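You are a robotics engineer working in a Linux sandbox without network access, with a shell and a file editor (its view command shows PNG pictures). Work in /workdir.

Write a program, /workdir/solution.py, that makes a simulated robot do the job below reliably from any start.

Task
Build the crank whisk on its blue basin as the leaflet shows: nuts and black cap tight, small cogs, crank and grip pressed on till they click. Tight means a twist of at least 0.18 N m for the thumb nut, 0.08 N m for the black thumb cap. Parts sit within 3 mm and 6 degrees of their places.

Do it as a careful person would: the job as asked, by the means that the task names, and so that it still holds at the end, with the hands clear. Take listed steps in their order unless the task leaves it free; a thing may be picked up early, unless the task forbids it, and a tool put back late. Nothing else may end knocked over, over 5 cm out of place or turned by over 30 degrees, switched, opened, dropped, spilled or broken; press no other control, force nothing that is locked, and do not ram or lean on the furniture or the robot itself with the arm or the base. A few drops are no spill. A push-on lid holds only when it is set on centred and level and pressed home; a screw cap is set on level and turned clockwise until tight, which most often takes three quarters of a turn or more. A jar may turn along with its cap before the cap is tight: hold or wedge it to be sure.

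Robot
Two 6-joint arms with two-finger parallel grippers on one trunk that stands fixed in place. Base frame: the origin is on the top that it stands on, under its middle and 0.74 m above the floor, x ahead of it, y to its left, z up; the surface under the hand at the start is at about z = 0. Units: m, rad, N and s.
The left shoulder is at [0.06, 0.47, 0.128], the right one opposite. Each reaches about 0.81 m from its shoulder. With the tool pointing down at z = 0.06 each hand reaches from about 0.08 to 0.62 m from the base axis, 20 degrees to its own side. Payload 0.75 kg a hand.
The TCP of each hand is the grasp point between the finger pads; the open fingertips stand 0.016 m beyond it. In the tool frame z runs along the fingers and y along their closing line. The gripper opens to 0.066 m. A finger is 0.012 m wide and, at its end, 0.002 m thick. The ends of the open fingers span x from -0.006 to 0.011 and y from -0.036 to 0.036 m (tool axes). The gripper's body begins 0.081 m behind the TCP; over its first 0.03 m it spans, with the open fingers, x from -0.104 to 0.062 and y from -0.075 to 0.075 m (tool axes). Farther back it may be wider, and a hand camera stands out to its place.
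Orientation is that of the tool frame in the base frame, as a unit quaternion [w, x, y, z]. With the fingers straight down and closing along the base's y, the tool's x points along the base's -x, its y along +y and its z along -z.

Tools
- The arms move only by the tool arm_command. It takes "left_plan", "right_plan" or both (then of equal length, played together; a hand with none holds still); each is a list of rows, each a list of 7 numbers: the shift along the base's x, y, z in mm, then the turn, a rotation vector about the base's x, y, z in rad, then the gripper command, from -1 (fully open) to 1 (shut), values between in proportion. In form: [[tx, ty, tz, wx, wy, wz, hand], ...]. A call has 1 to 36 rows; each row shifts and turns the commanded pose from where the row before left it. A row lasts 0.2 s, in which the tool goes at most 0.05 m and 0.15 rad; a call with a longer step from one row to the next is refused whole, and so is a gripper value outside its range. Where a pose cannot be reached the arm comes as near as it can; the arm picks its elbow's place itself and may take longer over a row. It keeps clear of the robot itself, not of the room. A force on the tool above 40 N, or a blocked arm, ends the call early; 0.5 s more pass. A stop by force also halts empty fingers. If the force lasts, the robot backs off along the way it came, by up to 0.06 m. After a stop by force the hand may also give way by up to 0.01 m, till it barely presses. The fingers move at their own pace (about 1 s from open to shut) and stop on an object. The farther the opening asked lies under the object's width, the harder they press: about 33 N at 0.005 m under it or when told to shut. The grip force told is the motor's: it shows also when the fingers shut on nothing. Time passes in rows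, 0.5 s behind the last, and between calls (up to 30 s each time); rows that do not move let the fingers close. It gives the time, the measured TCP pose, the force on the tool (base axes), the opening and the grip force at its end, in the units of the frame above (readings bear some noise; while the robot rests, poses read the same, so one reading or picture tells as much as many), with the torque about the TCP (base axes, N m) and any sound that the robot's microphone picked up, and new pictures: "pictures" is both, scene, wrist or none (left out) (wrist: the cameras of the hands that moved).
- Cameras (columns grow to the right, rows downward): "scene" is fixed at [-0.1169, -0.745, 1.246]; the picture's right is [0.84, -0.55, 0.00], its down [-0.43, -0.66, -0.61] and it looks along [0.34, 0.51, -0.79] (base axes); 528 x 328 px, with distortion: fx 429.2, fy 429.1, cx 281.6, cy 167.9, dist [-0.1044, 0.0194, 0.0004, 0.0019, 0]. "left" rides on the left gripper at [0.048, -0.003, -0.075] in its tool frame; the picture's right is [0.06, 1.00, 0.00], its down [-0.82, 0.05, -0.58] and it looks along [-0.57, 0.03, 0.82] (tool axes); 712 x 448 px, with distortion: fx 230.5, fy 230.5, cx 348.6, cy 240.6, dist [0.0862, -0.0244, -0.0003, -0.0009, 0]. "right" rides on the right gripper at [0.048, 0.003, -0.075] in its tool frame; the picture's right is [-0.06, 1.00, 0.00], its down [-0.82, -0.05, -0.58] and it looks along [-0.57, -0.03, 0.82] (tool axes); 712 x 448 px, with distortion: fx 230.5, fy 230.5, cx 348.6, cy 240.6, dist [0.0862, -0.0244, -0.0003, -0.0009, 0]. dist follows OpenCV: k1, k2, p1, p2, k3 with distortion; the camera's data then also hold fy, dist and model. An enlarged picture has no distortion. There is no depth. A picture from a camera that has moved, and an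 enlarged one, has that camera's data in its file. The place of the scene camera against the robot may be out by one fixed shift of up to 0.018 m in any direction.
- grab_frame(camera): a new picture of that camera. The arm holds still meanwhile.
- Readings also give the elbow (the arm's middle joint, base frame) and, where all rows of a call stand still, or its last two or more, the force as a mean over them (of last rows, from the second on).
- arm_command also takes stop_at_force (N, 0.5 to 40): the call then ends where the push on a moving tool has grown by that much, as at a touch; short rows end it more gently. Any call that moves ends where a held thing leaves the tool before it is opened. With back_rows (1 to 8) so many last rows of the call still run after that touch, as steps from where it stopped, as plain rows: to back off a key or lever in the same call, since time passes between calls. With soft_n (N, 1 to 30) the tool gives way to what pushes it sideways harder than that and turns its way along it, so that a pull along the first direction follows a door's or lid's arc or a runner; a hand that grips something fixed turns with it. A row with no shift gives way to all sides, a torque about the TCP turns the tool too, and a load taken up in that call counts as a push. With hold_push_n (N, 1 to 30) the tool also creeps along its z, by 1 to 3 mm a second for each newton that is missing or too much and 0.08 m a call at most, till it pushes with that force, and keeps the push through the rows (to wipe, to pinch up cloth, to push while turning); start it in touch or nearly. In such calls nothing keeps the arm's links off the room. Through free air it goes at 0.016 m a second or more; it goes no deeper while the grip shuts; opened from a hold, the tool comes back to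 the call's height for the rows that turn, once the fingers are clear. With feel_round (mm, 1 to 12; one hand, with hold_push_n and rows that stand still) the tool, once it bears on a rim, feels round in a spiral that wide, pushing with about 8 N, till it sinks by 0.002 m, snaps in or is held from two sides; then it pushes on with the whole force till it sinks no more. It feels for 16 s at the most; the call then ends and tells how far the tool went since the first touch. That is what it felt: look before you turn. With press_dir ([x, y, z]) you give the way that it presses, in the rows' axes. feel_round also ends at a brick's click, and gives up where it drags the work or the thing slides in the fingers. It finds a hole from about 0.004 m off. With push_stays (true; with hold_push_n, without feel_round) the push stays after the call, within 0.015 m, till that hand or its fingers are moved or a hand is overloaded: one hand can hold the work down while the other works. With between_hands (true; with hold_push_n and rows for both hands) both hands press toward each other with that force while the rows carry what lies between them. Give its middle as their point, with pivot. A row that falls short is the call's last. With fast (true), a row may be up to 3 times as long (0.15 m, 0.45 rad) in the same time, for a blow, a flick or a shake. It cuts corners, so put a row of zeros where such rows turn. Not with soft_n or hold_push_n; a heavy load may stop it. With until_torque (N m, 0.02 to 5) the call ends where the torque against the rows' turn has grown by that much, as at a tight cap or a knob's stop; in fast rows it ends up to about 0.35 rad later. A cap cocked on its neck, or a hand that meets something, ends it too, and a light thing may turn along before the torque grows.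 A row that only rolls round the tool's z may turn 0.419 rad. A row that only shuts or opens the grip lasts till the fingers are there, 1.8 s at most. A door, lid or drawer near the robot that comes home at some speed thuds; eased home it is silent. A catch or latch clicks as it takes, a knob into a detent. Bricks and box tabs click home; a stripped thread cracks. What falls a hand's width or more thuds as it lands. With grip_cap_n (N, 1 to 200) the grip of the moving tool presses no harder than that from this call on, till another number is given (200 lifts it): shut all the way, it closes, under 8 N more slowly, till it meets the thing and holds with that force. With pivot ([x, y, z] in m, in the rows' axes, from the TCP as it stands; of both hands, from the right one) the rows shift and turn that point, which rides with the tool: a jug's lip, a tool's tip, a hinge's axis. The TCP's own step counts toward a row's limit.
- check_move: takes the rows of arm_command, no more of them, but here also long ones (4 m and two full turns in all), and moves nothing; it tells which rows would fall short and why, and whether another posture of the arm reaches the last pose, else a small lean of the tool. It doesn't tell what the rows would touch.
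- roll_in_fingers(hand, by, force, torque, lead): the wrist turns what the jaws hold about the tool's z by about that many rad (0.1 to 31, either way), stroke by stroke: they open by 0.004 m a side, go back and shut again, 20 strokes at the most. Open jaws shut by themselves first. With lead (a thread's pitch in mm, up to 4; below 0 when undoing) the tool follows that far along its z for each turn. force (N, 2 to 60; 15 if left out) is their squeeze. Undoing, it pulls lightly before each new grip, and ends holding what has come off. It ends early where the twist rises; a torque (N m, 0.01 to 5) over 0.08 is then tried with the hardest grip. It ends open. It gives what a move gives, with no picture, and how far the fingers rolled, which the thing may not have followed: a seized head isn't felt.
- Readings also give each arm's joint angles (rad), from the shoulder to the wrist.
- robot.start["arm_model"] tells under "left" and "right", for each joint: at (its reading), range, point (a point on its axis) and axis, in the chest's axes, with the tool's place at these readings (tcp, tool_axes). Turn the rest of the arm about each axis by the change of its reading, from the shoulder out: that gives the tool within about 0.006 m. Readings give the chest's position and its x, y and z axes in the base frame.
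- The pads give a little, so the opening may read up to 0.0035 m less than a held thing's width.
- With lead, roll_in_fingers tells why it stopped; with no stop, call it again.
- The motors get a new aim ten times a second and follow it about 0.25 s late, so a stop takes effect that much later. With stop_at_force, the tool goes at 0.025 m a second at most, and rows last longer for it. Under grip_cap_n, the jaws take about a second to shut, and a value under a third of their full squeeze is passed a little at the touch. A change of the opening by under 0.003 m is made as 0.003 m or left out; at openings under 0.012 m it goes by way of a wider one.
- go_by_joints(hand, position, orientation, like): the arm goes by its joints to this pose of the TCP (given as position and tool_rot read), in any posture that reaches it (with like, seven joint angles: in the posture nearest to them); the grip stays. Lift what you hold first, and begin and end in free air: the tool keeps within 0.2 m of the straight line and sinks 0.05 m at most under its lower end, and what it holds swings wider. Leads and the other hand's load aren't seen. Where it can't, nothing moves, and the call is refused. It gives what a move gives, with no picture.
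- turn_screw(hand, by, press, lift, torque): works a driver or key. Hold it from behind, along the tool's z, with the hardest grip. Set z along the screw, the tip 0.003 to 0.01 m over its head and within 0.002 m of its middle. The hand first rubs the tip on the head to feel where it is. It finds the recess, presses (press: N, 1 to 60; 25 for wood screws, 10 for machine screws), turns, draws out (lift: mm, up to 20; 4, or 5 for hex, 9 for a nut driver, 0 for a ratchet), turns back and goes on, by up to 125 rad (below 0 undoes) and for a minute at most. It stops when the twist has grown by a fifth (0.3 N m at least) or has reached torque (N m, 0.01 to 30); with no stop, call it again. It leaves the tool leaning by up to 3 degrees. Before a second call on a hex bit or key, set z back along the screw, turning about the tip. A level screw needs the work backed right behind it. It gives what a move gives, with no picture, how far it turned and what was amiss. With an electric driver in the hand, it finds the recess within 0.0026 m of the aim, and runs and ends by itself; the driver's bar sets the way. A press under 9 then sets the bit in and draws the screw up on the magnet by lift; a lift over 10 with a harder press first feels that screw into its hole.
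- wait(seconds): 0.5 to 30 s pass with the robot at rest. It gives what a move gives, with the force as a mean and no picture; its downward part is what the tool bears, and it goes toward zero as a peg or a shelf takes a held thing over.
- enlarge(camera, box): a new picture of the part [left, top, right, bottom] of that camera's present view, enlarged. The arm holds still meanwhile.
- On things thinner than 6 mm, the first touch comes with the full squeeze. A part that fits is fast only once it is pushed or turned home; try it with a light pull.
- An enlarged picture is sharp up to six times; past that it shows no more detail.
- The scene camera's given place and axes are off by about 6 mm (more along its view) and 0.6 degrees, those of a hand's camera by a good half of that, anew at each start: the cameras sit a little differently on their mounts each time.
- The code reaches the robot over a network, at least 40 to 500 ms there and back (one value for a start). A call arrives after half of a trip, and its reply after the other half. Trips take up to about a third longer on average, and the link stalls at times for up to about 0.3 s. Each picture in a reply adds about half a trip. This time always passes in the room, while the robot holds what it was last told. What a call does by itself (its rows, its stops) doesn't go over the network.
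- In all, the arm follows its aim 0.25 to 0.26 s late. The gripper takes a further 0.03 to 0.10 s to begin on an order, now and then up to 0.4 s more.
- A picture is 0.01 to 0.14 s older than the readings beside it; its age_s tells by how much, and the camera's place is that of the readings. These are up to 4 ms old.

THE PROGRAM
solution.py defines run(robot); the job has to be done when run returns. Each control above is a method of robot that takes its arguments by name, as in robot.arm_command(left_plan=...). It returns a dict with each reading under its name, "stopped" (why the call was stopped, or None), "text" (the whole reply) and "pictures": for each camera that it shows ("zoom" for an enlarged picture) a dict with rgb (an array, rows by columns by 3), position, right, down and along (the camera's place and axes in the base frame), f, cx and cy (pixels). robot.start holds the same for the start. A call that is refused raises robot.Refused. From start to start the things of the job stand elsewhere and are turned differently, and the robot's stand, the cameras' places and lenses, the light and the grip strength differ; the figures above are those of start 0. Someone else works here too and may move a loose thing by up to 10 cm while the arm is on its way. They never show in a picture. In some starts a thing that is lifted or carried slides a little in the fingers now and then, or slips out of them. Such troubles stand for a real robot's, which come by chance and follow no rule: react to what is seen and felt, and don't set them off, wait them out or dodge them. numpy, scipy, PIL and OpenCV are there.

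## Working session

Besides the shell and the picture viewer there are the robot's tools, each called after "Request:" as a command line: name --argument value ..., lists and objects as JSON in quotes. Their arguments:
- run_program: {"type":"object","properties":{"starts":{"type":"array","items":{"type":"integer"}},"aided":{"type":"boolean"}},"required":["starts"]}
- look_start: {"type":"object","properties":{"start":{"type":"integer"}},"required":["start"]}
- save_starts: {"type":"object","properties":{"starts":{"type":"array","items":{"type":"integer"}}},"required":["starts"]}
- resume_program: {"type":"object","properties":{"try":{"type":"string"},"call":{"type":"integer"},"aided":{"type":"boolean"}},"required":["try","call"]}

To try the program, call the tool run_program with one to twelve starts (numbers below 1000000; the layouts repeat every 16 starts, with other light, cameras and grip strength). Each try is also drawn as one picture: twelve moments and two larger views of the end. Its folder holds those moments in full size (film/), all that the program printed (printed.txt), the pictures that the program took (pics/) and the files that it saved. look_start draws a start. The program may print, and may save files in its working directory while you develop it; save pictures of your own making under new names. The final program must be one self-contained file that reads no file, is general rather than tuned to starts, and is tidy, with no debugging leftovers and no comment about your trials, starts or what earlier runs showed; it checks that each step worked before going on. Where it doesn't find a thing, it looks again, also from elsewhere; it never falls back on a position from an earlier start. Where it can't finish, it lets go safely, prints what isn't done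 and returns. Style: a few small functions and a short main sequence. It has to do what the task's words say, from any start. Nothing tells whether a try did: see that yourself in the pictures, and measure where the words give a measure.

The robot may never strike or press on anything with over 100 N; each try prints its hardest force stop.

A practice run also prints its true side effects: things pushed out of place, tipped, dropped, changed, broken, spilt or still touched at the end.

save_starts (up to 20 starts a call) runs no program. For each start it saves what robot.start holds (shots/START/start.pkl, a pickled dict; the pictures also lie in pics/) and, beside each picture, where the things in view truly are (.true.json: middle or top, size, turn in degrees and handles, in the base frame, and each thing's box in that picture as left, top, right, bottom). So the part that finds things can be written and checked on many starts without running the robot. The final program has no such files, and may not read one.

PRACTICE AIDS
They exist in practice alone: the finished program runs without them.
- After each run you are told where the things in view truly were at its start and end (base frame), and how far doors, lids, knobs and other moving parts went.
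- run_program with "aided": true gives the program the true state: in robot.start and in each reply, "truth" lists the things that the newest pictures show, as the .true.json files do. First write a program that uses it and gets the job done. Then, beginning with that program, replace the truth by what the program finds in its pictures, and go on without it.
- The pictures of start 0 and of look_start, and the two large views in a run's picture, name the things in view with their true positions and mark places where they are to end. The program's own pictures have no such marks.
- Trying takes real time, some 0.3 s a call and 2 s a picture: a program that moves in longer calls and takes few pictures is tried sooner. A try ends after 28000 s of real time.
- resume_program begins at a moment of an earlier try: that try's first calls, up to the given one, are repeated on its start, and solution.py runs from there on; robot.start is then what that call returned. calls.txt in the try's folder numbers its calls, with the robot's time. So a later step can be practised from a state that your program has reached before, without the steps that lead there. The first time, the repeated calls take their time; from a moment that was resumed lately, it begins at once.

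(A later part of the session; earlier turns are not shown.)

```bash
cd /workdir && awk '/MOUNT crank/,0' runs/028_start4/log.txt | grep -vE "^\s+\[k" | tail -16 | cut -c1-330; grep -hE "  press|>>.*(snap|click)|width .* held0" runs/028_start4/log.txt runs/028_start0/log.txt | cut -c1-150 | grep -B1 -A1 -E "snap" | head -24
```

```text
  held [ 1.63 -0.3  16.54] [ 0.28  0.01 -0.96] width 26.7
  see whisk 0.74 at [ 1.44 -0.56 11.33] moved [ 0.95  0.22  0.   -0.16  0.42  0.  ] | err [ 0.88  0.61 -0.77] tilt 0.5/0 yaw -89.0
  see crank 0.68 at [  2.13  -0.09 177.18] moved [-0.03  0.03  0.1   0.17  0.05  0.02] | err [1.47 1.11 1.87] tilt 0.4/0 yaw -89.0
  held [ 1.69 -0.33 16.44] [ 0.28  0.01 -0.96] width 26.7
  see whisk 0.73 at [ 1.32 -0.86 11.17] moved [-0.83 -0.57 -0.16 -0.25  0.43  0.01] | err [ 0.77  0.4  -0.93] tilt 0.5/0 yaw -89.0
    aim 2 0.31 above 4.82
  lower 0 [-0.15 -0.   16.82  0.46 -0.25  0.03] lead [  3. -42.  -8.   0.   8.  -4.]
  lower 0 [-1.51 -1.18 12.86 -0.19  0.06  0.22] lead [  2.  -4. -13.   2.   4.  -2.]
  lower 0 [-1.1  -0.99 11.82 -0.26 -0.06  0.44] lead [  2.   2. -13.   3.   6.   2.]
  lower 0 [-0.17 -0.59  5.18 -0.9   0.29  0.39] lead [ 2. -6. -9.  5.  3.  1.]
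  lower 0 [-0.5  -0.69  4.47 -0.98  0.37  0.4 ] lead [  2.   1. -10.   5.   3.   1.]
  see crank 0.68 at [  1.8   -1.05 161.02] moved [ 0.05 -0.01 -0.02 -0.04 -0.1   0.05] | err [1.43 0.53 2.3 ] tilt 1.1/1 yaw -89.0
  held [ 1.68 -0.28 16.46] [ 0.28  0.   -0.96] width 26.7
  on [-0.24 -0.6   4.35 -1.01  0.27  0.45]
  press 18 False [6.6, 8.2, 23.0]
  press 26 False [7.1, 9.6, 29.4]
  press 18 False [3.1, -5.8, 23.7]
    >> 815.1 heard: snap
  press 26 True [3.3, -3.4, 33.2]
  width 17.7 32.6 held0 [-2.8   0.48 28.26]
    >> 859.9 heard: snap
  press 18 True [7.8, 8.9, 22.9]
--
  width 17.8 32.8 held0 [-2.16  0.22 27.52]
    >> 802.4 heard: snap
  press 18 True [-0.4, 3.1, 17.2]
--
  press 18 False [9.6, 6.9, 25.4]
    >> 855.1 heard: snap
  press 26 True [8.9, 5.7, 35.7]
--
  press 18 False [8.9, 9.8, 24.8]
    >> 1042.6 heard: snap
  press 26 True [8.6, 11.2, 29.4]
--
  press 18 False [-0.3, -0.1, 22.6]
    >> 1090.4 heard: snap
  press 26 True [0.5, -3.1, 31.8]
```

```bash
cd /workdir; ls -la dev; wc -l dev/*.py
```

```text
total 616
drwxr-xr-x 3 agent agent   4096 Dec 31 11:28 .
drwxr-xr-x 7 agent agent   4096 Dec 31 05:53 ..
drwxr-xr-x 2 agent agent   4096 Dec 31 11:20 __pycache__
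-rw-r--r-- 1 agent agent  11419 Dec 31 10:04 act.py
-rw-r--r-- 1 agent agent   2844 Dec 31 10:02 aided.py
-rw-r--r-- 1 agent agent  10228 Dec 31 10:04 arm.py
-rw-r--r-- 1 agent agent    889 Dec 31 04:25 armfit.py
-rw-r--r-- 1 agent agent    557 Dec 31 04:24 basin.pkl
-rw-r--r-- 1 agent agent   2696 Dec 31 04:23 bundle.py
-rw-r--r-- 1 agent agent  11841 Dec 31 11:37 core.py
-rw-r--r-- 1 agent agent   4943 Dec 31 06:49 dbg.py
-rw-r--r-- 1 agent agent   6821 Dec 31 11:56 find.py
-rw-r--r-- 1 agent agent   1718 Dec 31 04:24 geo.py
-rw-r--r-- 1 agent agent    952 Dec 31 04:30 kin.py
-rwxr-xr-x 1 agent agent    235 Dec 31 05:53 lg.sh
-rw-r--r-- 1 agent agent   2535 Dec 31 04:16 lib.py
-rw-r--r-- 1 agent agent 473104 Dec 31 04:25 meas.pkl
-rw-r--r-- 1 agent agent    707 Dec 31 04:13 mont.py
-rw-r--r-- 1 agent agent   2844 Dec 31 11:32 move.py
-rw-r--r-- 1 agent agent   7114 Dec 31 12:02 parts.py
-rwxr-xr-x 1 agent agent    101 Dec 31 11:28 py
-rw-r--r-- 1 agent agent   4033 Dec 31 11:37 see.py
-rw-r--r-- 1 agent agent   5504 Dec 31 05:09 shapes.py
-rw-r--r-- 1 agent agent    993 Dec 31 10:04 sol_aided.py
-rw-r--r-- 1 agent agent   1564 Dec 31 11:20 sol_survey.py
-rw-r--r-- 1 agent agent   1253 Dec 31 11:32 sv.py
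-rw-r--r-- 1 agent agent   1940 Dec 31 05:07 vis.py
-rw-r--r-- 1 agent agent   7474 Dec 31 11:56 work.py
  237 dev/act.py
   52 dev/aided.py
  181 dev/arm.py
   19 dev/armfit.py
   48 dev/bundle.py
  251 dev/core.py
   85 dev/dbg.py
  104 dev/find.py
   30 dev/geo.py
   18 dev/kin.py
   50 dev/lib.py
   14 dev/mont.py
   52 dev/move.py
  115 dev/parts.py
   77 dev/see.py
   56 dev/shapes.py
   21 dev/sol_aided.py
   33 dev/sol_survey.py
   20 dev/sv.py
   39 dev/vis.py
  133 dev/work.py
 1635 total
```

```bash
cd /workdir; cat dev/core.py dev/arm.py
```

```text
"""Lengths are in mm."""
import cv2
import numpy as np
from numpy.linalg import inv, norm
from scipy.spatial import ConvexHull
from scipy.spatial.transform import Rotation

X, Y, Z = np.eye(3)
from dbg import *  # DEV
cv2.setNumThreads(1)

class Failed(Exception):
    """A step that did not work."""

# ---------------------------------------------------------------- poses

def unit(v):
    return v / np.maximum(norm(v, axis=-1, keepdims=True), 1e-12)

def turn(rotvec):
    v = np.array(rotvec, float)
    return Rotation.from_rotvec(v.reshape(-1, 3)).as_matrix().reshape(v.shape + (3,))

def about(axis, angle):
    return turn(np.multiply.outer(angle, axis))

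def pose(p=(0, 0, 0), R=np.eye(3)):
    T = np.zeros(np.broadcast_shapes(np.shape(p)[:-1], R.shape[:-2]) + (4, 4))
    T[..., :3, :3], T[..., :3, 3], T[..., 3, 3] = R, p, 1
    return T

def apply(T, P):
    return np.asarray(P) @ np.swapaxes(T[..., :3, :3], -1, -2) + (T[:, None, :3, 3] if T.ndim > 2 else T[:3, 3])

def nudge(T, step):
    """T shifted by step[:3] and turned about its own origin by step[3:]."""
    return pose(T[..., :3, 3] + step[..., :3], turn(step[..., 3:]) @ T[..., :3, :3])

def raised(T, by):
    return pose(np.multiply.outer(by, Z)) @ T

def gap(A, B):
    """The step that nudges B to A."""
    R = A[..., :3, :3] @ np.swapaxes(B[..., :3, :3], -1, -2)
    twist = Rotation.from_matrix(R.reshape(-1, 3, 3)).as_rotvec().reshape(R.shape[:-1])
    return np.concatenate([A[..., :3, 3] - B[..., :3, 3], twist], -1)

def between(A, B, n):
    return nudge(A, np.linspace(0, gap(B, A), n))

def best_few(places, scores, n, apart):
    """Indices of the highest scores whose places lie apart."""
    chosen, scores = [], scores.copy()
    while len(chosen) < n and scores.max() > -np.inf:
        chosen.append(scores.argmax())
        scores[norm(places - places[chosen[-1]], axis=1) < apart] = -np.inf
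    return chosen

# ---------------------------------------------------------------- shapes

def ring(r, z, x=0, y=0, n=32):
    a = np.arange(n) * 2 * np.pi / n
    return np.c_[x + r * np.cos(a), y + r * np.sin(a), np.full(n, z)]

def lathe(*profile, x=0, y=0, n=32):
    """Rings of a turned body; the profile (r, z) runs out, up and in."""
    return np.array([ring(r, z, x, y, n) for r, z in profile])

def prism(corners, *heights):
    edge = np.array(corners, float)
    middle = np.tile(edge.mean(0), (len(edge), 1))
    rings = [(middle, heights[0]), *((edge, z) for z in heights), (middle, heights[-1])]
    return np.array([np.c_[c, np.full(len(c), z)] for c, z in rings])

def box(x0, x1, y0, y1, z0, z1):
    return prism([(x0, y0), (x1, y0), (x1, y1), (x0, y1)], z0, z1)

def star(count, *marks):
    """Corners of a toothed wheel; marks are (part of the pitch, radius)."""
    return [r * about(Z, 2 * np.pi * (k + part) / count)[:2, 0] for k in range(count) for part, r in marks]

def hole(r, z, x=0, y=0, under=False):
    return lathe((r, z), (0, z), x=x, y=y)[::-1 if under else 1]

def wire(r, *bends):
    """A round wire through these points (x, z)."""
    P = np.array([(x, 0, z) for x, z in bends])
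    out = np.cross(Y, unit(np.gradient(P, axis=0)))
    return P[:, None] + ring(r, 0, n=11)[:, :2] @ np.stack([out, np.tile(Y, (len(P), 1))], 1)

class Shape:
    """Bodies given as stacks of rings; keeps their faces and points along their edges."""
    def __init__(self, *bodies, spacing=1.5):
        quads, edges = [], []
        for g in bodies:
            nxt = np.roll(g, -1, 1)
            q = np.stack([g[:-1], nxt[:-1], nxt[1:], g[1:]], 2)
            n = unit(np.cross(q[:, :, 2] - q[:, :, 0], q[:, :, 3] - q[:, :, 1]))
            quads.append(np.concatenate([q, n[:, :, None]], 2).reshape(-1, 5, 3))
            rim = np.stack([g, nxt, np.r_[n[:1], n], np.r_[n, n[-1:]]], 2)
            side = np.stack([g[:-1], g[1:], np.roll(n, 1, 1), n], 2)
            open_end = np.zeros(rim.shape[:2], bool)
            open_end[[0, -1]] = True
            for e, sharp in ((rim, open_end), (side, False)):
                sharp = sharp | ((e[:, :, 2] * e[:, :, 3]).sum(-1) < .8)
                edges.append(np.c_[e.reshape(-1, 12), sharp.ravel()])
        quads, edges = np.concatenate(quads), np.concatenate(edges)
        self.faces, self.normals = quads[:, :4], quads[:, 4]
        run = edges[:, 3:6] - edges[:, :3]
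        ends = np.cumsum(norm(run, axis=1))
        marks = np.arange(spacing / 2, ends[-1], spacing)
        k = np.searchsorted(ends, marks)
        self.along = unit(run[k])
        self.points = edges[k, 3:6] - self.along * (ends[k] - marks)[:, None]
        self.n1, self.n2, self.sharp = edges[k, 6:9], edges[k, 9:12], edges[k, 12] > 0
        self.edge_of, self.raw, self.frac = k, edges, 1 - (ends[k] - marks) / norm(run[k], axis=1)  # DEV

    def hides(self, eye, P, margin=.7):
        """Which of the points P the shape hides from the eye."""
        Q = self.faces - eye
        height = (self.normals * Q[:, 0]).sum(1)
        front = height < 0
        Q, rays = Q[front], P - eye
        walls = np.cross(Q, np.roll(Q, -1, 1))
        inside = np.ones((len(P), len(Q)), bool)
        for k in range(4):
            inside &= rays @ walls[:, k].T <= 1e-6
        short = rays * (1 - margin / norm(rays, axis=1, keepdims=True))
        return (inside & (short @ self.normals[front].T < height[front])).any(1)

    def outline(self, eye):
        """Indices of the points that lie on a contour or a crease that faces the eye."""
        to_eye = eye - self.points
        a, b = (to_eye * self.n1).sum(1) > 0, (to_eye * self.n2).sum(1) > 0
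        return np.flatnonzero((a != b) | (self.sharp & a))

# ---------------------------------------------------------------- pictures

def pyramid(image):
    levels = [image]
    for _ in range(4):
        levels.append(cv2.pyrDown(levels[-1]))
    return levels

def disc(radius):
    return cv2.getStructuringElement(cv2.MORPH_ELLIPSE, (2 * int(radius) + 1,) * 2)

class View:
    """A picture without distortion, and the pose of its camera."""
    def __init__(self, rgb, f, centre, T, screens=()):
        self.rgb, self.f, self.centre, self.T, self.screens = rgb, f, np.array(centre), T, list(screens)
        log = np.log(rgb.astype(np.float32) + 12)
        mix = np.float32([[.33, .34, .33], [1, -1, 0], [.4, .4, -.8]])
        self.levels, self.grain = pyramid(cv2.transform(log, mix)), None

    def pixels(self, P):
        C = apply(inv(self.T), P)
        return C[..., :2] / np.maximum(C[..., 2:], 1) * self.f + self.centre

    def inside(self, uv, margin=3):
        return ((uv > margin) & (uv < np.array(self.rgb.shape[1::-1]) - margin)).all(-1)

    def ground(self, uv, z):
        """Where the rays through these pixels come down to the height z."""
        rays = np.concatenate([(uv - self.centre) / self.f, np.ones_like(uv[..., :1])], -1) @ self.T[:3, :3].T
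        return self.T[:3, 3] + rays * ((z - self.T[2, 3]) / np.minimum(rays[..., 2], -.01))[..., None]

    def covered(self, things, margin):
        """Mask of the pixels within a margin of these (shape, pose)."""
        mask = np.zeros(self.rgb.shape[:2], np.uint8)
        for shape, T in things:
            for face in np.int32(self.pixels(apply(T, shape.faces.reshape(-1, 3)))).reshape(-1, 4, 2):
                cv2.fillConvexPoly(mask, face, 1)
        return cv2.dilate(mask, disc(margin)) > 0

    def edges(self, shape, T, most=400):
        """Points and directions of the edges of the shape at T that show in this picture."""
        eye = apply(inv(T), self.T[:3, 3])
        k = shape.outline(eye)
        k = k[self.inside(self.pixels(apply(T, shape.points[k])))]
        length = np.cumsum(norm(np.cross(shape.along[k], unit(shape.points[k] - eye)), axis=1))
        k = k[np.diff(np.floor(length / max(1, len(k) / most / 2)), prepend=0) > 0]
        k = k[~shape.hides(eye, shape.points[k])]
        for other, at in self.screens:
            k = k[~other.hides(apply(inv(at), self.T[:3, 3]), apply(inv(at) @ T, shape.points[k]))]
        self.last_k = k  # DEV
        return apply(T, shape.points[k]), shape.along[k] @ T[:3, :3].T

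    def match(self, P, D, level):
        """How well each set of edge points P with directions D lies along the picture's edges."""
        if not self.grain:
            gx, gy = (cv2.Sobel(self.levels[0], -1, *d, scale=.25) for d in ((1, 0), (0, 1)))
            xx, yy, xy = (gx * gx).sum(2), (gy * gy).sum(2), (gx * gy).sum(2)
            self.grain = pyramid(np.dstack([yy - xx, -2 * xy]) / (xx + yy + .12 ** 2)[..., None])
        uv = self.pixels(P)
        u, v = np.moveaxis(unit(self.pixels(P + .1 * D) - uv), -1, 0)
        g = cv2.remap(self.grain[level], np.float32(uv / 2 ** level), None, cv2.INTER_LINEAR)
        return (g[..., 0] * (u * u - v * v) + g[..., 1] * 2 * u * v).mean(-1)

    def profile(self, P, D, level, reach):
        """Where edges lie across the model's edges, and how these offsets follow a shift of P.

        Gives offsets (pixels of that level), their strengths and the gradient of the offset."""
        uv, scale = self.pixels(P), 2 ** level
        along = unit(self.pixels(P + .1 * D) - uv)
        across = along[:, ::-1] * [1, -1]
        steps = np.arange(-reach - 2, reach + 3)
        line = uv[:, None] / scale + steps[:, None] * across[:, None]
        colour = sum(cv2.remap(self.levels[level], np.float32(line + t * along[:, None]), None,
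                               cv2.INTER_LINEAR, borderMode=cv2.BORDER_REPLICATE) for t in (-3, -1.5, 0, 1.5, 3)) / 5
        g = norm(colour[:, 2:] - colour[:, :-2], axis=2)
        before, here, after = g[:, :-2], g[:, 1:-1], g[:, 2:]
        peak = (here > before) & (here >= after)
        offsets = steps[2:-2] + peak * .5 * (after - before) / np.maximum(2 * here - before - after, 1e-6)
        strength = peak * here ** 2 / (here ** 2 + .08 ** 2)
        shift = np.stack([((self.pixels(P + .01 * e) - uv) * across).sum(1) for e in np.eye(3)], 1) * 100 / scale
        return offsets, strength, shift

def fit(shape, T, views, reach, prior=None, rounds=2):
    """Pose of the shape near T whose edges lie on those in the views.

    reach: how far off (mm) the edges may be at first. prior(T): residuals that the pose has to keep small.
    Gives the pose, the share of the edges found, and the information matrix of the pose."""
    scale = [v.f / norm(T[:3, 3] - v.T[:3, 3]) for v in views]
    top = max(0, min(4, int(np.ceil(np.log2(reach * max(scale) / 7)))))
    score, H = 0, np.zeros((6, 6))
    for level in [*range(top, 0, -1), *[0] * rounds]:
        rows = []
        for v, s in zip(views, scale):
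            P, D = v.edges(shape, T)
            if len(P):
                offsets, strength, shift = v.profile(P, D, max(0, level - int(np.log2(max(scale) / s))), 7)
                rows.append((offsets, strength, np.c_[shift, np.cross(P - T[:3, 3], shift)]))
        if not rows:
            return T, 0, H
        offsets, strength, J = map(np.concatenate, zip(*rows))
        r0, Jp = np.zeros(0), np.zeros((0, 6))
        if prior:
            r0 = prior(T)
            Jp = np.stack([(prior(nudge(T, e * 1e-4)) - r0) * 1e4 for e in np.eye(6)], 1)
        step = np.zeros(6)
        for width in (4, 3, 2.2, 1.6, 1.2, 1) if level == top else (2.5, 1.8, 1.3, 1, 1):
            for _ in range(2):
                w = strength * np.exp(-.5 * ((offsets - (J @ step)[:, None]) / width) ** 2)
                total = w.sum(1)
                target, trust = (w * offsets).sum(1) / (total + 1e-9), total / (total + .25) / 12
                H = J.T @ (J * trust[:, None])
                damp = np.diag([1e-3] * 3 + [3] * 3)
                step = np.linalg.solve(H + Jp.T @ Jp + damp, J.T @ (trust * target) - Jp.T @ r0)
        T, score = nudge(T, step), w.max(1).mean()
    return T, score, H
from core import *  # DEV

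# ---------------------------------------------------------------- the arms

UPPER, BEND, FORE, HAND = 305.85, .196, 300., 199.7
LIMITS = np.array([[-2.6, -1.7, .42, -2.3, .3, -2.85], [2.6, 1.15, 2.82, 2.3, 2.05, 2.85]])
PLAY = np.array([3, 17, 4, 2, 2, 2.5]) / 1000      # how far a moving joint trails its command
SAG = np.array([0, -18, 0, 0, -6, 0]) / 1000       # and how far the weight holds it off
DOWN = np.diag([-1., 1, -1])
OPEN = 66
FINGER_TIP = [(-26.2, -16.5, 17.1, 4.1, 20.45), (16.1, -1.2, 8.8, -.15, 1.37), (16.1, 3.8, 3.8, .6, .6)]
FINGER_HULL = [(-70, -33, 31, 6, 52), (-52, -27, 30, 5, 50), (-42, -23, 27, 4, 45), (-30, -19, 20, 3.4, 24),
               (16.8, -1.7, 9.4, -.7, 2), (16.8, 3.8, 3.8, .6, .6)]

def forward(q):
    """Tool pose, from the shoulder, at these joint angles."""
    q = np.moveaxis(q, -1, 0)
    upper, fore = about(Z, q[0]) @ about(Y, np.array([q[1] + BEND, q[1] + q[2]]))
    tool = fore @ about(Z, q[3]) @ about(Y, q[4]) @ about(Z, q[5])
    return pose(upper @ Z * UPPER + fore @ Z * FORE + tool @ Z * HAND, tool)

def inverse(T):
    """Joint angles for this tool pose; out of reach, those of the all but stretched arm."""
    x, y, z = np.moveaxis(T[..., :3, 3] - T[..., :3, 2] * HAND, -1, 0)
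    d, waist, rise = np.minimum(norm([x, y, z], axis=0), 603), np.arctan2(y, x), np.arctan2(np.hypot(x, y), z)
    a, b = (np.arccos(np.clip((u * u + d * d - v * v) / (2 * u * d), -1, 1)) for u, v in ((UPPER, FORE), (FORE, UPPER)))
    M = about(Y, -rise - b) @ about(Z, -waist) @ T[..., :3, :3]
    return np.stack([waist, rise - a - BEND, a + b + BEND, np.arctan2(M[..., 1, 2], M[..., 0, 2]),
                     np.arccos(np.clip(M[..., 2, 2], -1, 1)), np.arctan2(M[..., 2, 1], -M[..., 2, 0])], -1)

PARKED = inverse(pose([210, 0, 190], about(Y, -.15) @ DOWN))

def jaws(width, sections):
    """Rings of the two fingers, from sections (z, x0, x1, y0, y1) of one that is shut."""
    one = np.array([[(x0, y0, z), (x1, y0, z), (x1, y1, z), (x0, y1, z)] for z, x0, x1, y0, y1 in sections])
    one = one + Y * width / 2
    return one, (one * [1, -1, 1])[:, ::-1]

def camera_pose(picture):
    axes = np.array([picture['right'], picture['down'], picture['along']]).T
    return pose(1000 * np.array(picture['position']), Rotation.from_matrix(axes).as_matrix())

class Arm:
    """One arm with its hand camera. Poses are those in the room: the readings, corrected by what it has seen."""
    DOUBT = np.r_[50, 50, 10, .015, .015, .1, .01, .01, [.04] * 3, [4] * 3, [.007] * 3]

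    def __init__(self, robot, side):
        self.robot, self.side = robot, side
        self.shoulder = pose(1000 * (np.array(robot.start['arm_model'][side]['point'][1]) + robot.start['chest position']))
        self.pads = pose(Y * (-1.1 if side == 'left' else 1.1))       # the middle of the jaws in the tool frame
        self.lens = robot.start['pictures'][side]
        self.base, self.sightings = self.shoulder, []
        self.errors = np.zeros(17)                                    # of the base, five joints and the camera's mount
        self.grip, self.play, self.clicked = -1, np.zeros(6), False
        self.read(robot.start)
        self.order, self.sure = self.q + SAG, False                   # the joint angles that it was last told
        self.mount = inv(self.shoulder @ forward(self.q)) @ camera_pose(self.lens)

    def read(self, reply):
        w, x, y, z = reply[self.side + '_tool_rot']
        T = pose(1000 * np.array(reply[self.side + '_position']), Rotation.from_quat([x, y, z, w]).as_matrix())
        self.reply, self.q, self.width = reply, inverse(inv(self.shoulder) @ T), 1000 * reply[self.side + '_width']
        return reply

    def flange(self, q, errors):
        return nudge(self.base, errors[:6]) @ forward(q + np.r_[0, errors[6:11]])

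    def tool(self, q=None):
        return self.flange(self.q if q is None else q, self.errors) @ self.pads

    def camera(self, q, errors):
        return self.flange(q, errors) @ nudge(self.mount, errors[11:])

    def joints(self, T):
        return inverse(inv(nudge(self.base, self.errors[:6])) @ T @ inv(self.pads)) - np.r_[0, self.errors[6:11]]

    def heading(self, P):
        x, y = np.moveaxis(P - self.base[:3, 3] - self.errors[:3], -1, 0)[:2]
        return np.arctan2(y, x)

    def facing(self, P, distance, lean, swing=0., roll=0.):
        """Tool pose at which the camera sees P from that distance, clear of the fingers."""
        R = about(Z, self.heading(P) + swing) @ about(Y, -np.asarray(lean)) @ DOWN @ about(Z, roll + swing)
        return pose(P - R @ (self.mount[:3, 3] + distance * unit(Z - .1 * X)), R)

    def slack(self, T):
        """How far (rad) the joints stay from their limits at T."""
        q = self.joints(T)
        return np.minimum(q - LIMITS[0], LIMITS[1] - q).min(-1)

    def send(self, orders, **options):
        """Give the arm these joint angles, one a row. Tells whether it went through them all."""
        T = forward(np.array([self.order, *orders]))
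        plan = [[*map(float, row), float(self.grip)] for row in gap(T[1:], T[:-1])]
        reply = self.read(self.robot.arm_command(**{self.side + '_plan': plan}, **options))
        if extra(reply): log('    >>', reply['t'], extra(reply))  # DEV
        self.order = orders[-1]
        self.clicked |= 'snap' in reply['text'] or 'click' in reply['text']
        if reply['stopped'] or 'out of reach' in reply['text'] or 'hold_push_n' in options:
            self.order, self.sure, self.play = self.q + SAG, False, np.zeros(6)
        return not reply['stopped']

    def relax(self):
        """Tell the arm to stand where it stands. That ends any push, and what it was last told is known again."""
        self.order, self.sure, self.play = np.clip(self.q + SAG, *LIMITS + [[-.1], [.1]]), True, np.zeros(6)
        T = self.shoulder @ forward(self.order)
        self.read(self.robot.go_by_joints(hand=self.side, position=(T[:3, 3] / 1000).tolist(),
                                          orientation=np.roll(Rotation.from_matrix(T[:3, :3]).as_quat(), 1).tolist()))
        log('    relax', (self.order - self.q) * 1000, extra(self.reply))  # DEV

    def stay(self, rows=1, **options):
        return self.send([self.order] * rows, **options)

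    def follow(self, path, speed=1., **options):
        """Go through these joint angles, each joint led by its play. Tells whether it went unhindered."""
        if not self.sure:
            self.relax()
        orders, reached = [self.order], self.q
        for q in path:
            moves = abs(q - reached) > .0012
            step, play = (q - reached) * moves, np.where(moves, np.sign(q - reached), self.play)
            orders += [*np.linspace(orders[-1], orders[-1] + step + PLAY * (play - self.play), int(abs(step).max() / .1) + 2)[1:]]
            reached, self.play = reached + step, play
        orders = np.array(orders)
        steps = gap(forward(orders[1:]), forward(orders[:-1]))
        most = .135 if np.ptp(orders[:, :5], axis=0).any() else .4
        rows = np.r_[0, np.cumsum(np.maximum(norm(steps[:, :3], axis=1) / 44, norm(steps[:, 3:], axis=1) / most) + 1e-6)]
        marks = np.linspace(0, rows[-1], int(rows[-1] / speed) + 2)[1:]
        orders = np.stack([np.interp(marks, rows, joint) for joint in orders.T], 1)
        return all(self.send(orders[k:k + 36], **options) for k in range(0, len(orders), 36))

    def slide(self, T, speed=.5, **options):
        """Go straight to T."""
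        n = int(norm(gap(T, self.tool()) * [1, 1, 1, 200, 200, 200]) / 25) + 2
        return self.follow(self.joints(between(self.tool(), T, n)[1:]), speed, **options)

    def park(self):
        self.follow(np.linspace(self.q, PARKED, 8))

    def set_jaws(self, width):
        self.grip = 1 - 2 * min(width, OPEN) / OPEN
        self.stay()

    def settle(self):
        self.read(self.robot.wait(seconds=.5))

    def look(self, P, screens=()):
        """An enlarged picture that holds the points P."""
        C = apply(inv(self.camera(self.q, self.errors)), P)
        ray = C[:, :2] / np.maximum(C[:, 2:], 1)
        r2 = np.minimum((ray ** 2).sum(1, keepdims=True), 2)
        k1, k2 = self.lens['dist'][:2]
        uv = ray * (1 + k1 * r2 + k2 * r2 ** 2) * self.lens['f'] + [self.lens['cx'], self.lens['cy']]
        full = np.array(self.lens['rgb'].shape[1::-1])
        low, high = np.clip([uv.min(0), uv.max(0)], 0, full)
        size = full * np.clip(((high - low) / full).max(), 1 / 6, 1)
        corner = np.clip((low + high - size) / 2, 0, full - size)
        picture = self.robot.enlarge(camera=self.side, box=np.r_[corner, corner + size].astype(int).tolist())['pictures']['zoom']
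        view = View(picture['rgb'], picture['f'], (picture['cx'], picture['cy']), self.camera(self.q, self.errors),
                    [(Shape(*jaws(self.width, FINGER_HULL), spacing=20), self.tool()), *screens])
        view.q = self.q
        return view

    def calibrate(self, view, seen, known, H):
        """Learn from a view in which a thing seems to be at `seen` and is at `known` (None: it is the fingers)."""
        noise = np.diag(np.r_[[.3] * 3, [.002] * 3] ** 2)
        weight = np.linalg.cholesky(inv(inv(H + np.diag([1e-4] * 3 + [1] * 3)) + noise)).T
        self.sightings.append((view.q, view.T, seen, self.pads if known is None else known, weight, known is None))
        q, eyes, seen, known, weight, in_hand = map(np.array, zip(*self.sightings))

        def misfit(errors):
            things = np.where(in_hand[:, None, None], self.flange(q, errors) @ known, known)
            off = gap(eyes @ inv(self.camera(q, errors)) @ things, seen)
            return np.r_[(weight @ off[..., None]).ravel(), errors / self.DOUBT]

        for _ in range(3):
            r = misfit(self.errors)
            J = np.stack([misfit(self.errors + e * 1e-3) - r for e in np.diag(self.DOUBT)], 1) * 1e3
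            trust = np.r_[np.repeat(1 / (1 + (r[:-17].reshape(-1, 6) ** 2).mean(1) / 25), 6), np.ones(17)]
            self.errors = self.errors - self.DOUBT * np.linalg.solve(J.T @ (J * trust[:, None]), J.T @ (r * trust))
        self.last_misfit = np.sqrt((r[:-17].reshape(-1, 6) ** 2).mean(1))  # DEV
```

```bash
cd /workdir; cat dev/parts.py dev/move.py
```

```text
from arm import *  # DEV

# ---------------------------------------------------------------- the things
# The room's frame: its origin is on the table under the basin, x leads away from the robot, y along the basin's ears.

BOARD_TOP, RIM, STUD, PEG = 12, 95.5, 97, 34
BOARD = box(-165, 165, -460.5, 460.5, 0, 11.4)
ANY_WAY = np.radians(np.arange(0, 360, 15))

def off_board(P):
    """How far these points lie outside the board's outline."""
    return (abs(P[..., :2]) - BOARD.max((0, 1))[:2]).max(-1)

def over_ground(P):
    """How far these points lie from table and board."""
    return np.minimum(P[..., 2], np.maximum(P[..., 2] - BOARD_TOP, off_board(P)))

def stable_turns(corners, is_round):
    """The turns in which a body with these corners, counted from its weight's middle, lies still on a level top."""
    planes = ConvexHull(corners).equations
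    down, height = planes[:, :3], planes[:, 3]
    down = down[(-height[:, None] * down @ down.T + height).max(1) < .03]
    tilts = np.arccos(np.clip(-down[:, 2], -1, 1))
    kinds = np.c_[tilts, down[:, :2] * (not is_round)]
    first = best_few(kinds, -tilts, 9, .2)
    return turn(unit(np.cross(Z, down[first]) + 1e-6 * Y) * tilts[first, None])

class Kind:
    """A kind of part, in its own frame: the origin is at its foot, and z is up once it is in its place.

    colour: its log brightness, redness and yellowness. folds: how often its look repeats in a turn. ways: the turns about z in which it fits its place.
    holds: (point, width, directions of the jaws) where it can be taken.
    on, seats: the part that it goes on, and its places there.
    heights: over its seat, where it is clear of all, where its fit gets narrow, and where it comes to rest by itself."""
    def __init__(self, name, colour, bodies, folds=1, ways=(0,), holds=(), on=None, seats=(), heights=(0, 0, 0), clicks=False, torque=0):
        self.name, self.colour, self.bodies, self.folds, self.ways, self.holds = name, colour, bodies, folds, np.array(ways), holds
        self.on, self.seats, self.clicks, self.torque = on, seats, clicks, torque
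        self.clear, self.narrow, self.rest = heights
        self.round = len(ways) > 2
        corners = np.concatenate([b.reshape(-1, 3) for b in bodies])
        self.middle = (corners.min(0) + corners.max(0)) / 2
        self.radius = norm(corners - self.middle, axis=1).max()
        self.shape = Shape(*bodies, spacing=.5 + self.radius / 120)
        cells = np.unique(np.round(self.shape.points / (3 + self.radius / 40)), axis=0, return_index=True)[1]
        self.dots = self.shape.points[cells]
        self.postures = stable_turns(corners - self.dots.mean(0), self.round)

def teeth(count, root, tip):
    return prism(star(count, (-.26, root), (-.105, tip), (.105, tip), (.26, root)), 0, 10)

def segment(r, chord):
    a = np.linspace(-1, 1, 13) * np.arccos(chord / r)
    return np.c_[r * np.cos(a), r * np.sin(a)]

def at_both_ends(*bodies):
    return [b * [side, side, 1] for b in bodies for side in (1, -1)]

def pair(y, z):
    return [pose([0, y, z]), pose([0, -y, z])]

LEAFLET = Kind('leaflet', None, [prism([(-96.5, 0), (96.5, 0), (37.5, 265)], *np.linspace(-210, 210, 22)) @ about(X, -np.pi / 2)])
BASIN = Kind('basin', None, [
    lathe((66.4, 0), (66.4, 6), (71, 6.2), (74.35, 23), (77.85, 95.8), (73.4, 95.8), (70.8, 25), (67.1, 12), (0, 12), n=64),
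    *at_both_ends(box(-19.9, 19.9, 74, 112.7, 85.3, 94.6), lathe((3, 94.6), (3, 119), (2.4, 119.8), (0, 119.8), y=STUD, n=16))], 2)
BEATER = Kind('beater', (4.55, .08, .12), [
    lathe((4.4, 3), (4.4, 1), (5.4, 0), (8, 0), (8, 24), (5, 29), (5, 61.7), (7.5, 61.7), (7.5, 69.7), (5, 69.7),
          (5, 93.3), (4, 93.3), (4, 108.4), (2, 112), (0, 112), n=24),
    *(wire(.9, (7, 5.6), (17, 8), (24.45, 14.8), (27.5, 26.5), (25.55, 40.5), (18, 54.7), (6.5, 66.3)) @ about(Z, a)
      for a in ANY_WAY[::3])],
    8, ANY_WAY, [(Z * 84, 10, ANY_WAY)], BASIN, pair(PEG, 12), (100, 22, 0))
BRIDGE = Kind('bridge', (5.3, .03, .03), [
    box(-28.1, 28.1, -112.1, 112.1, 0, 10.1), lathe((4.9, 10), (4.9, 62.7), (2.9, 62.7), (2.9, 72), (1.5, 74), (0, 74), n=16),
    *at_both_ends(box(-27.9, 27.9, 59.8, 63.4, 10, 14.5), hole(3.45, 10.1, y=STUD), hole(5.4, 10.1, y=PEG))],
    2, (0, np.pi), [(Z * 40, 10, ANY_WAY)], BASIN, [pose(Z * RIM)], (48, 28.5, 0))
NUT = Kind('thumb nut', (4.45, .27, .87), [
    prism(star(18, (0, 14), (.5, 13.3)), 5.6, 15.5), lathe((3.3, 0), (6.5, 0), (7, .5), (7, 5.6)), hole(3.3, 15.5)],
    18, ANY_WAY, [(Z * 10.5, 28, ANY_WAY)], BRIDGE, pair(STUD, 10), (28, 14.5, 6), torque=.18)
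COG = Kind('small cog', (4.7, .2, 1), [
    teeth(14, 12.35, 15.35), lathe((9.5, 10), (9.5, 19.4), (8.9, 20), (4.35, 20), (4.35, 10)), hole(5.35, 0, under=True)],
    14, ANY_WAY, [(Z * 18, 19, ANY_WAY)], BRIDGE, pair(PEG, 10.5), (32, 17, 5), clicks=True)
DRIVE = Kind('drive cog', (4.45, .64, 1), [
    teeth(20, 18.4, 21.3), lathe((11, 10), (11, 39.4), (10.4, 40), (8, 40), (8, 50), (6.85, 52), (5.45, 52), (5.45, 10))],
    20, ANY_WAY, [(Z * 31, 22, ANY_WAY)], BRIDGE, [pose(Z * 10)], (78, 53, 0))
HOUSING = Kind('housing', (4.55, -.75, -.31), [box(-27.9, 27.9, -58, 58, 0, 27.8), hole(11.9, 27.8), box(-25, 25, -55, 55, 0, 1)[:2]],
               2, (0, np.pi), [(Z * 18, 56, (np.pi / 2, -np.pi / 2))], BRIDGE, [pose(Z * 10)], (78, 15, 0))
CRANK = Kind('crank', (4.9, .04, .05), [
    lathe((8.4, 0), (14, 0), (14, 10.8), (8.4, 10.8), (8.4, 0)), box(12, 63.4, -7.8, 7.8, .3, 8.3),
    lathe((4, 8.3), (4, 27.2), (2.5, 29.7), (0, 29.7), x=54.7, n=16)],
    1, (0,), [(Z * 7, 28, np.radians([-30, -15, 0, 15, 30, 150, 165, 180, 195, 210]))],
    BRIDGE, [pose(Z * 50, about(Z, -np.pi / 2))], (38, 12, 5), clicks=True)
GRIP = Kind('grip', (4.4, 1.06, .5), [
    lathe((4.4, 6), (4.4, .6), (5, 0), (10.3, 0), (11, .7), (11, 22), (13.4, 25.9), (13.5, 29.5), (12.9, 31.9), (9.5, 35.3), (0, 37.3))],
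    1, ANY_WAY, [(Z * 16, 24, ANY_WAY)], CRANK, [pose([54.7, 0, 8.5])], (35, 21, 5), clicks=True)
CAP = Kind('thumb cap', (4, .03, .01), [
    *(prism(star(12, (0, 13.6), (.25, 13.1), (.5, 12.5), (.75, 13.1)), *z) for z in ((0, 12), (12.6, 16.6))), hole(3.3, 0, under=True)],
           12, ANY_WAY, [(Z * 10, 26, ANY_WAY)], BRIDGE, [pose(Z * 63)], (25, 11, 5), torque=.08)
GUARD = Kind('guard', (5.2, .04, .03), [prism(segment(78.5, 29), 7, 10.1), prism(segment(70, 29.9), 0, 7), box(46, 57, -15, 15, 10.1, 27.2)],
             1, (0,), [((51.5, 0, 21), 11, (np.pi / 2, -np.pi / 2)), ((51.5, 0, 21), 30, (0, np.pi))],
             BASIN, [pose([side, 0, RIM - 7], about(Z, a)) for side, a in ((1, 0), (-1, np.pi))], (32, 7, 0))
STEPS = [BEATER, BRIDGE, NUT, COG, DRIVE, HOUSING, CRANK, GRIP, CAP, GUARD]
FRAME = [BASIN, BRIDGE, HOUSING]
BENCH = Shape(BOARD, *(body + Z * BOARD_TOP for body in BASIN.bodies), spacing=2.5)

class Part:
    """A part and where it was last seen."""
    def __init__(self, kind, T, seat=None):
        self.kind, self.T, self.seat = kind, T, seat

    @property
    def middle(self):
        return apply(self.T, self.kind.middle)

    @property
    def dots(self):
        return apply(self.T, self.kind.dots)
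from parts import *  # DEV

# ---------------------------------------------------------------- keeping clear

HAND_BODY = [box(-36, 36, -80, 80, -120, -76), box(30, 68, -20, 20, -110, -67),
             box(-114, -25, -38, 38, -168, -98), box(-38, 38, -38, 38, -240, -115)]
FINGER = [(-81, -29, 29, 6, 28), (-55, -29, 29, 6, 28), (-26, -17, 21, 3.5, 21), (16.3, -1.4, 9, -.2, 2), (16.3, 3, 4, .5, 1)]

PEDESTAL = Kind('pedestal', None, [lathe((112, 0), (112, 20), (112, 40), (112, 55), (92, 65), *((74, z) for z in range(70, 200, 20)), (0, 190))])
MAST = Kind('mast', None, [np.array([ring(58, z, -60 - max(0, z - 100) * .4, 0, 20) for z in range(0, 330, 20)])])

def floor(P):
    return BOARD_TOP * (abs(P[..., :2]) < [167, 462]).all(-1)

class Hull:
    """Convex bodies that ride with the tool."""
    def __init__(self, *bodies):
        self.corners = np.concatenate([b.reshape(-1, 3) for b in bodies])
        self.planes = [np.float32(np.unique(ConvexHull(b.reshape(-1, 3)).equations.round(3), axis=0)) for b in bodies]

    def clearance(self, T, cloud):
        """Distance from the table and from the points of the cloud, at each of the tool poses T."""
        corners = apply(T, self.corners)
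        free = (corners[..., 2] - floor(corners)).min(-1)
        for k, back in enumerate(np.float32(inv(T))):
            P = cloud[((cloud > corners[k].min(0) - 25) & (cloud < corners[k].max(0) + 25)).all(1)]
            P = back[:, :3] @ P.T + back[:, 3:]
            free[k] = min(free[k], *((planes @ P).max(0).min(initial=25) for planes in self.planes))
        return free

def hand(width, *load):
    return Hull(*HAND_BODY, *jaws(width, FINGER), *load)

def travel(arm, T, cloud, hull=None):
    """Go to T by the lowest way that keeps clear: up, across and down."""
    hull = hull or hand(arm.width)
    for _ in range(3):
        ways = []
        for height in np.arange(min(T[2, 3], arm.tool()[2, 3]), 365, 25):
            up, down = (arm.joints(raised(A, np.linspace(0, max(0, height - A[2, 3]), 6))) for A in (arm.tool(), T))
            path = np.clip(np.r_[up[1:-1], np.linspace(up[-1], down[-1], 20), down[-2::-1]], *LIMITS)
            away = np.minimum(*(norm(gap(arm.tool(path), A) * [1, 1, .3, 150, 150, 150], axis=1) for A in (arm.tool(), T)))
            ways.append(((hull.clearance(arm.tool(path), cloud) - np.minimum(away / 2, 20)).min(), path))
            if ways[-1][0] > 0:
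                break
        spare, path = max(ways, key=lambda way: way[0])
        log('  travel', T[:3, 3], 'spare', spare, 'top', arm.tool(path)[:, 2, 3].max())  # DEV
        if spare < -14:
            raise Failed('no way is clear')
        if arm.follow(path[:-5]) and arm.follow(path[-5:], .7) and norm(gap(arm.tool(), arm.tool(path[-1]))[:3]) < 20:
            return
    raise Failed('the arm was held up on its way')
```

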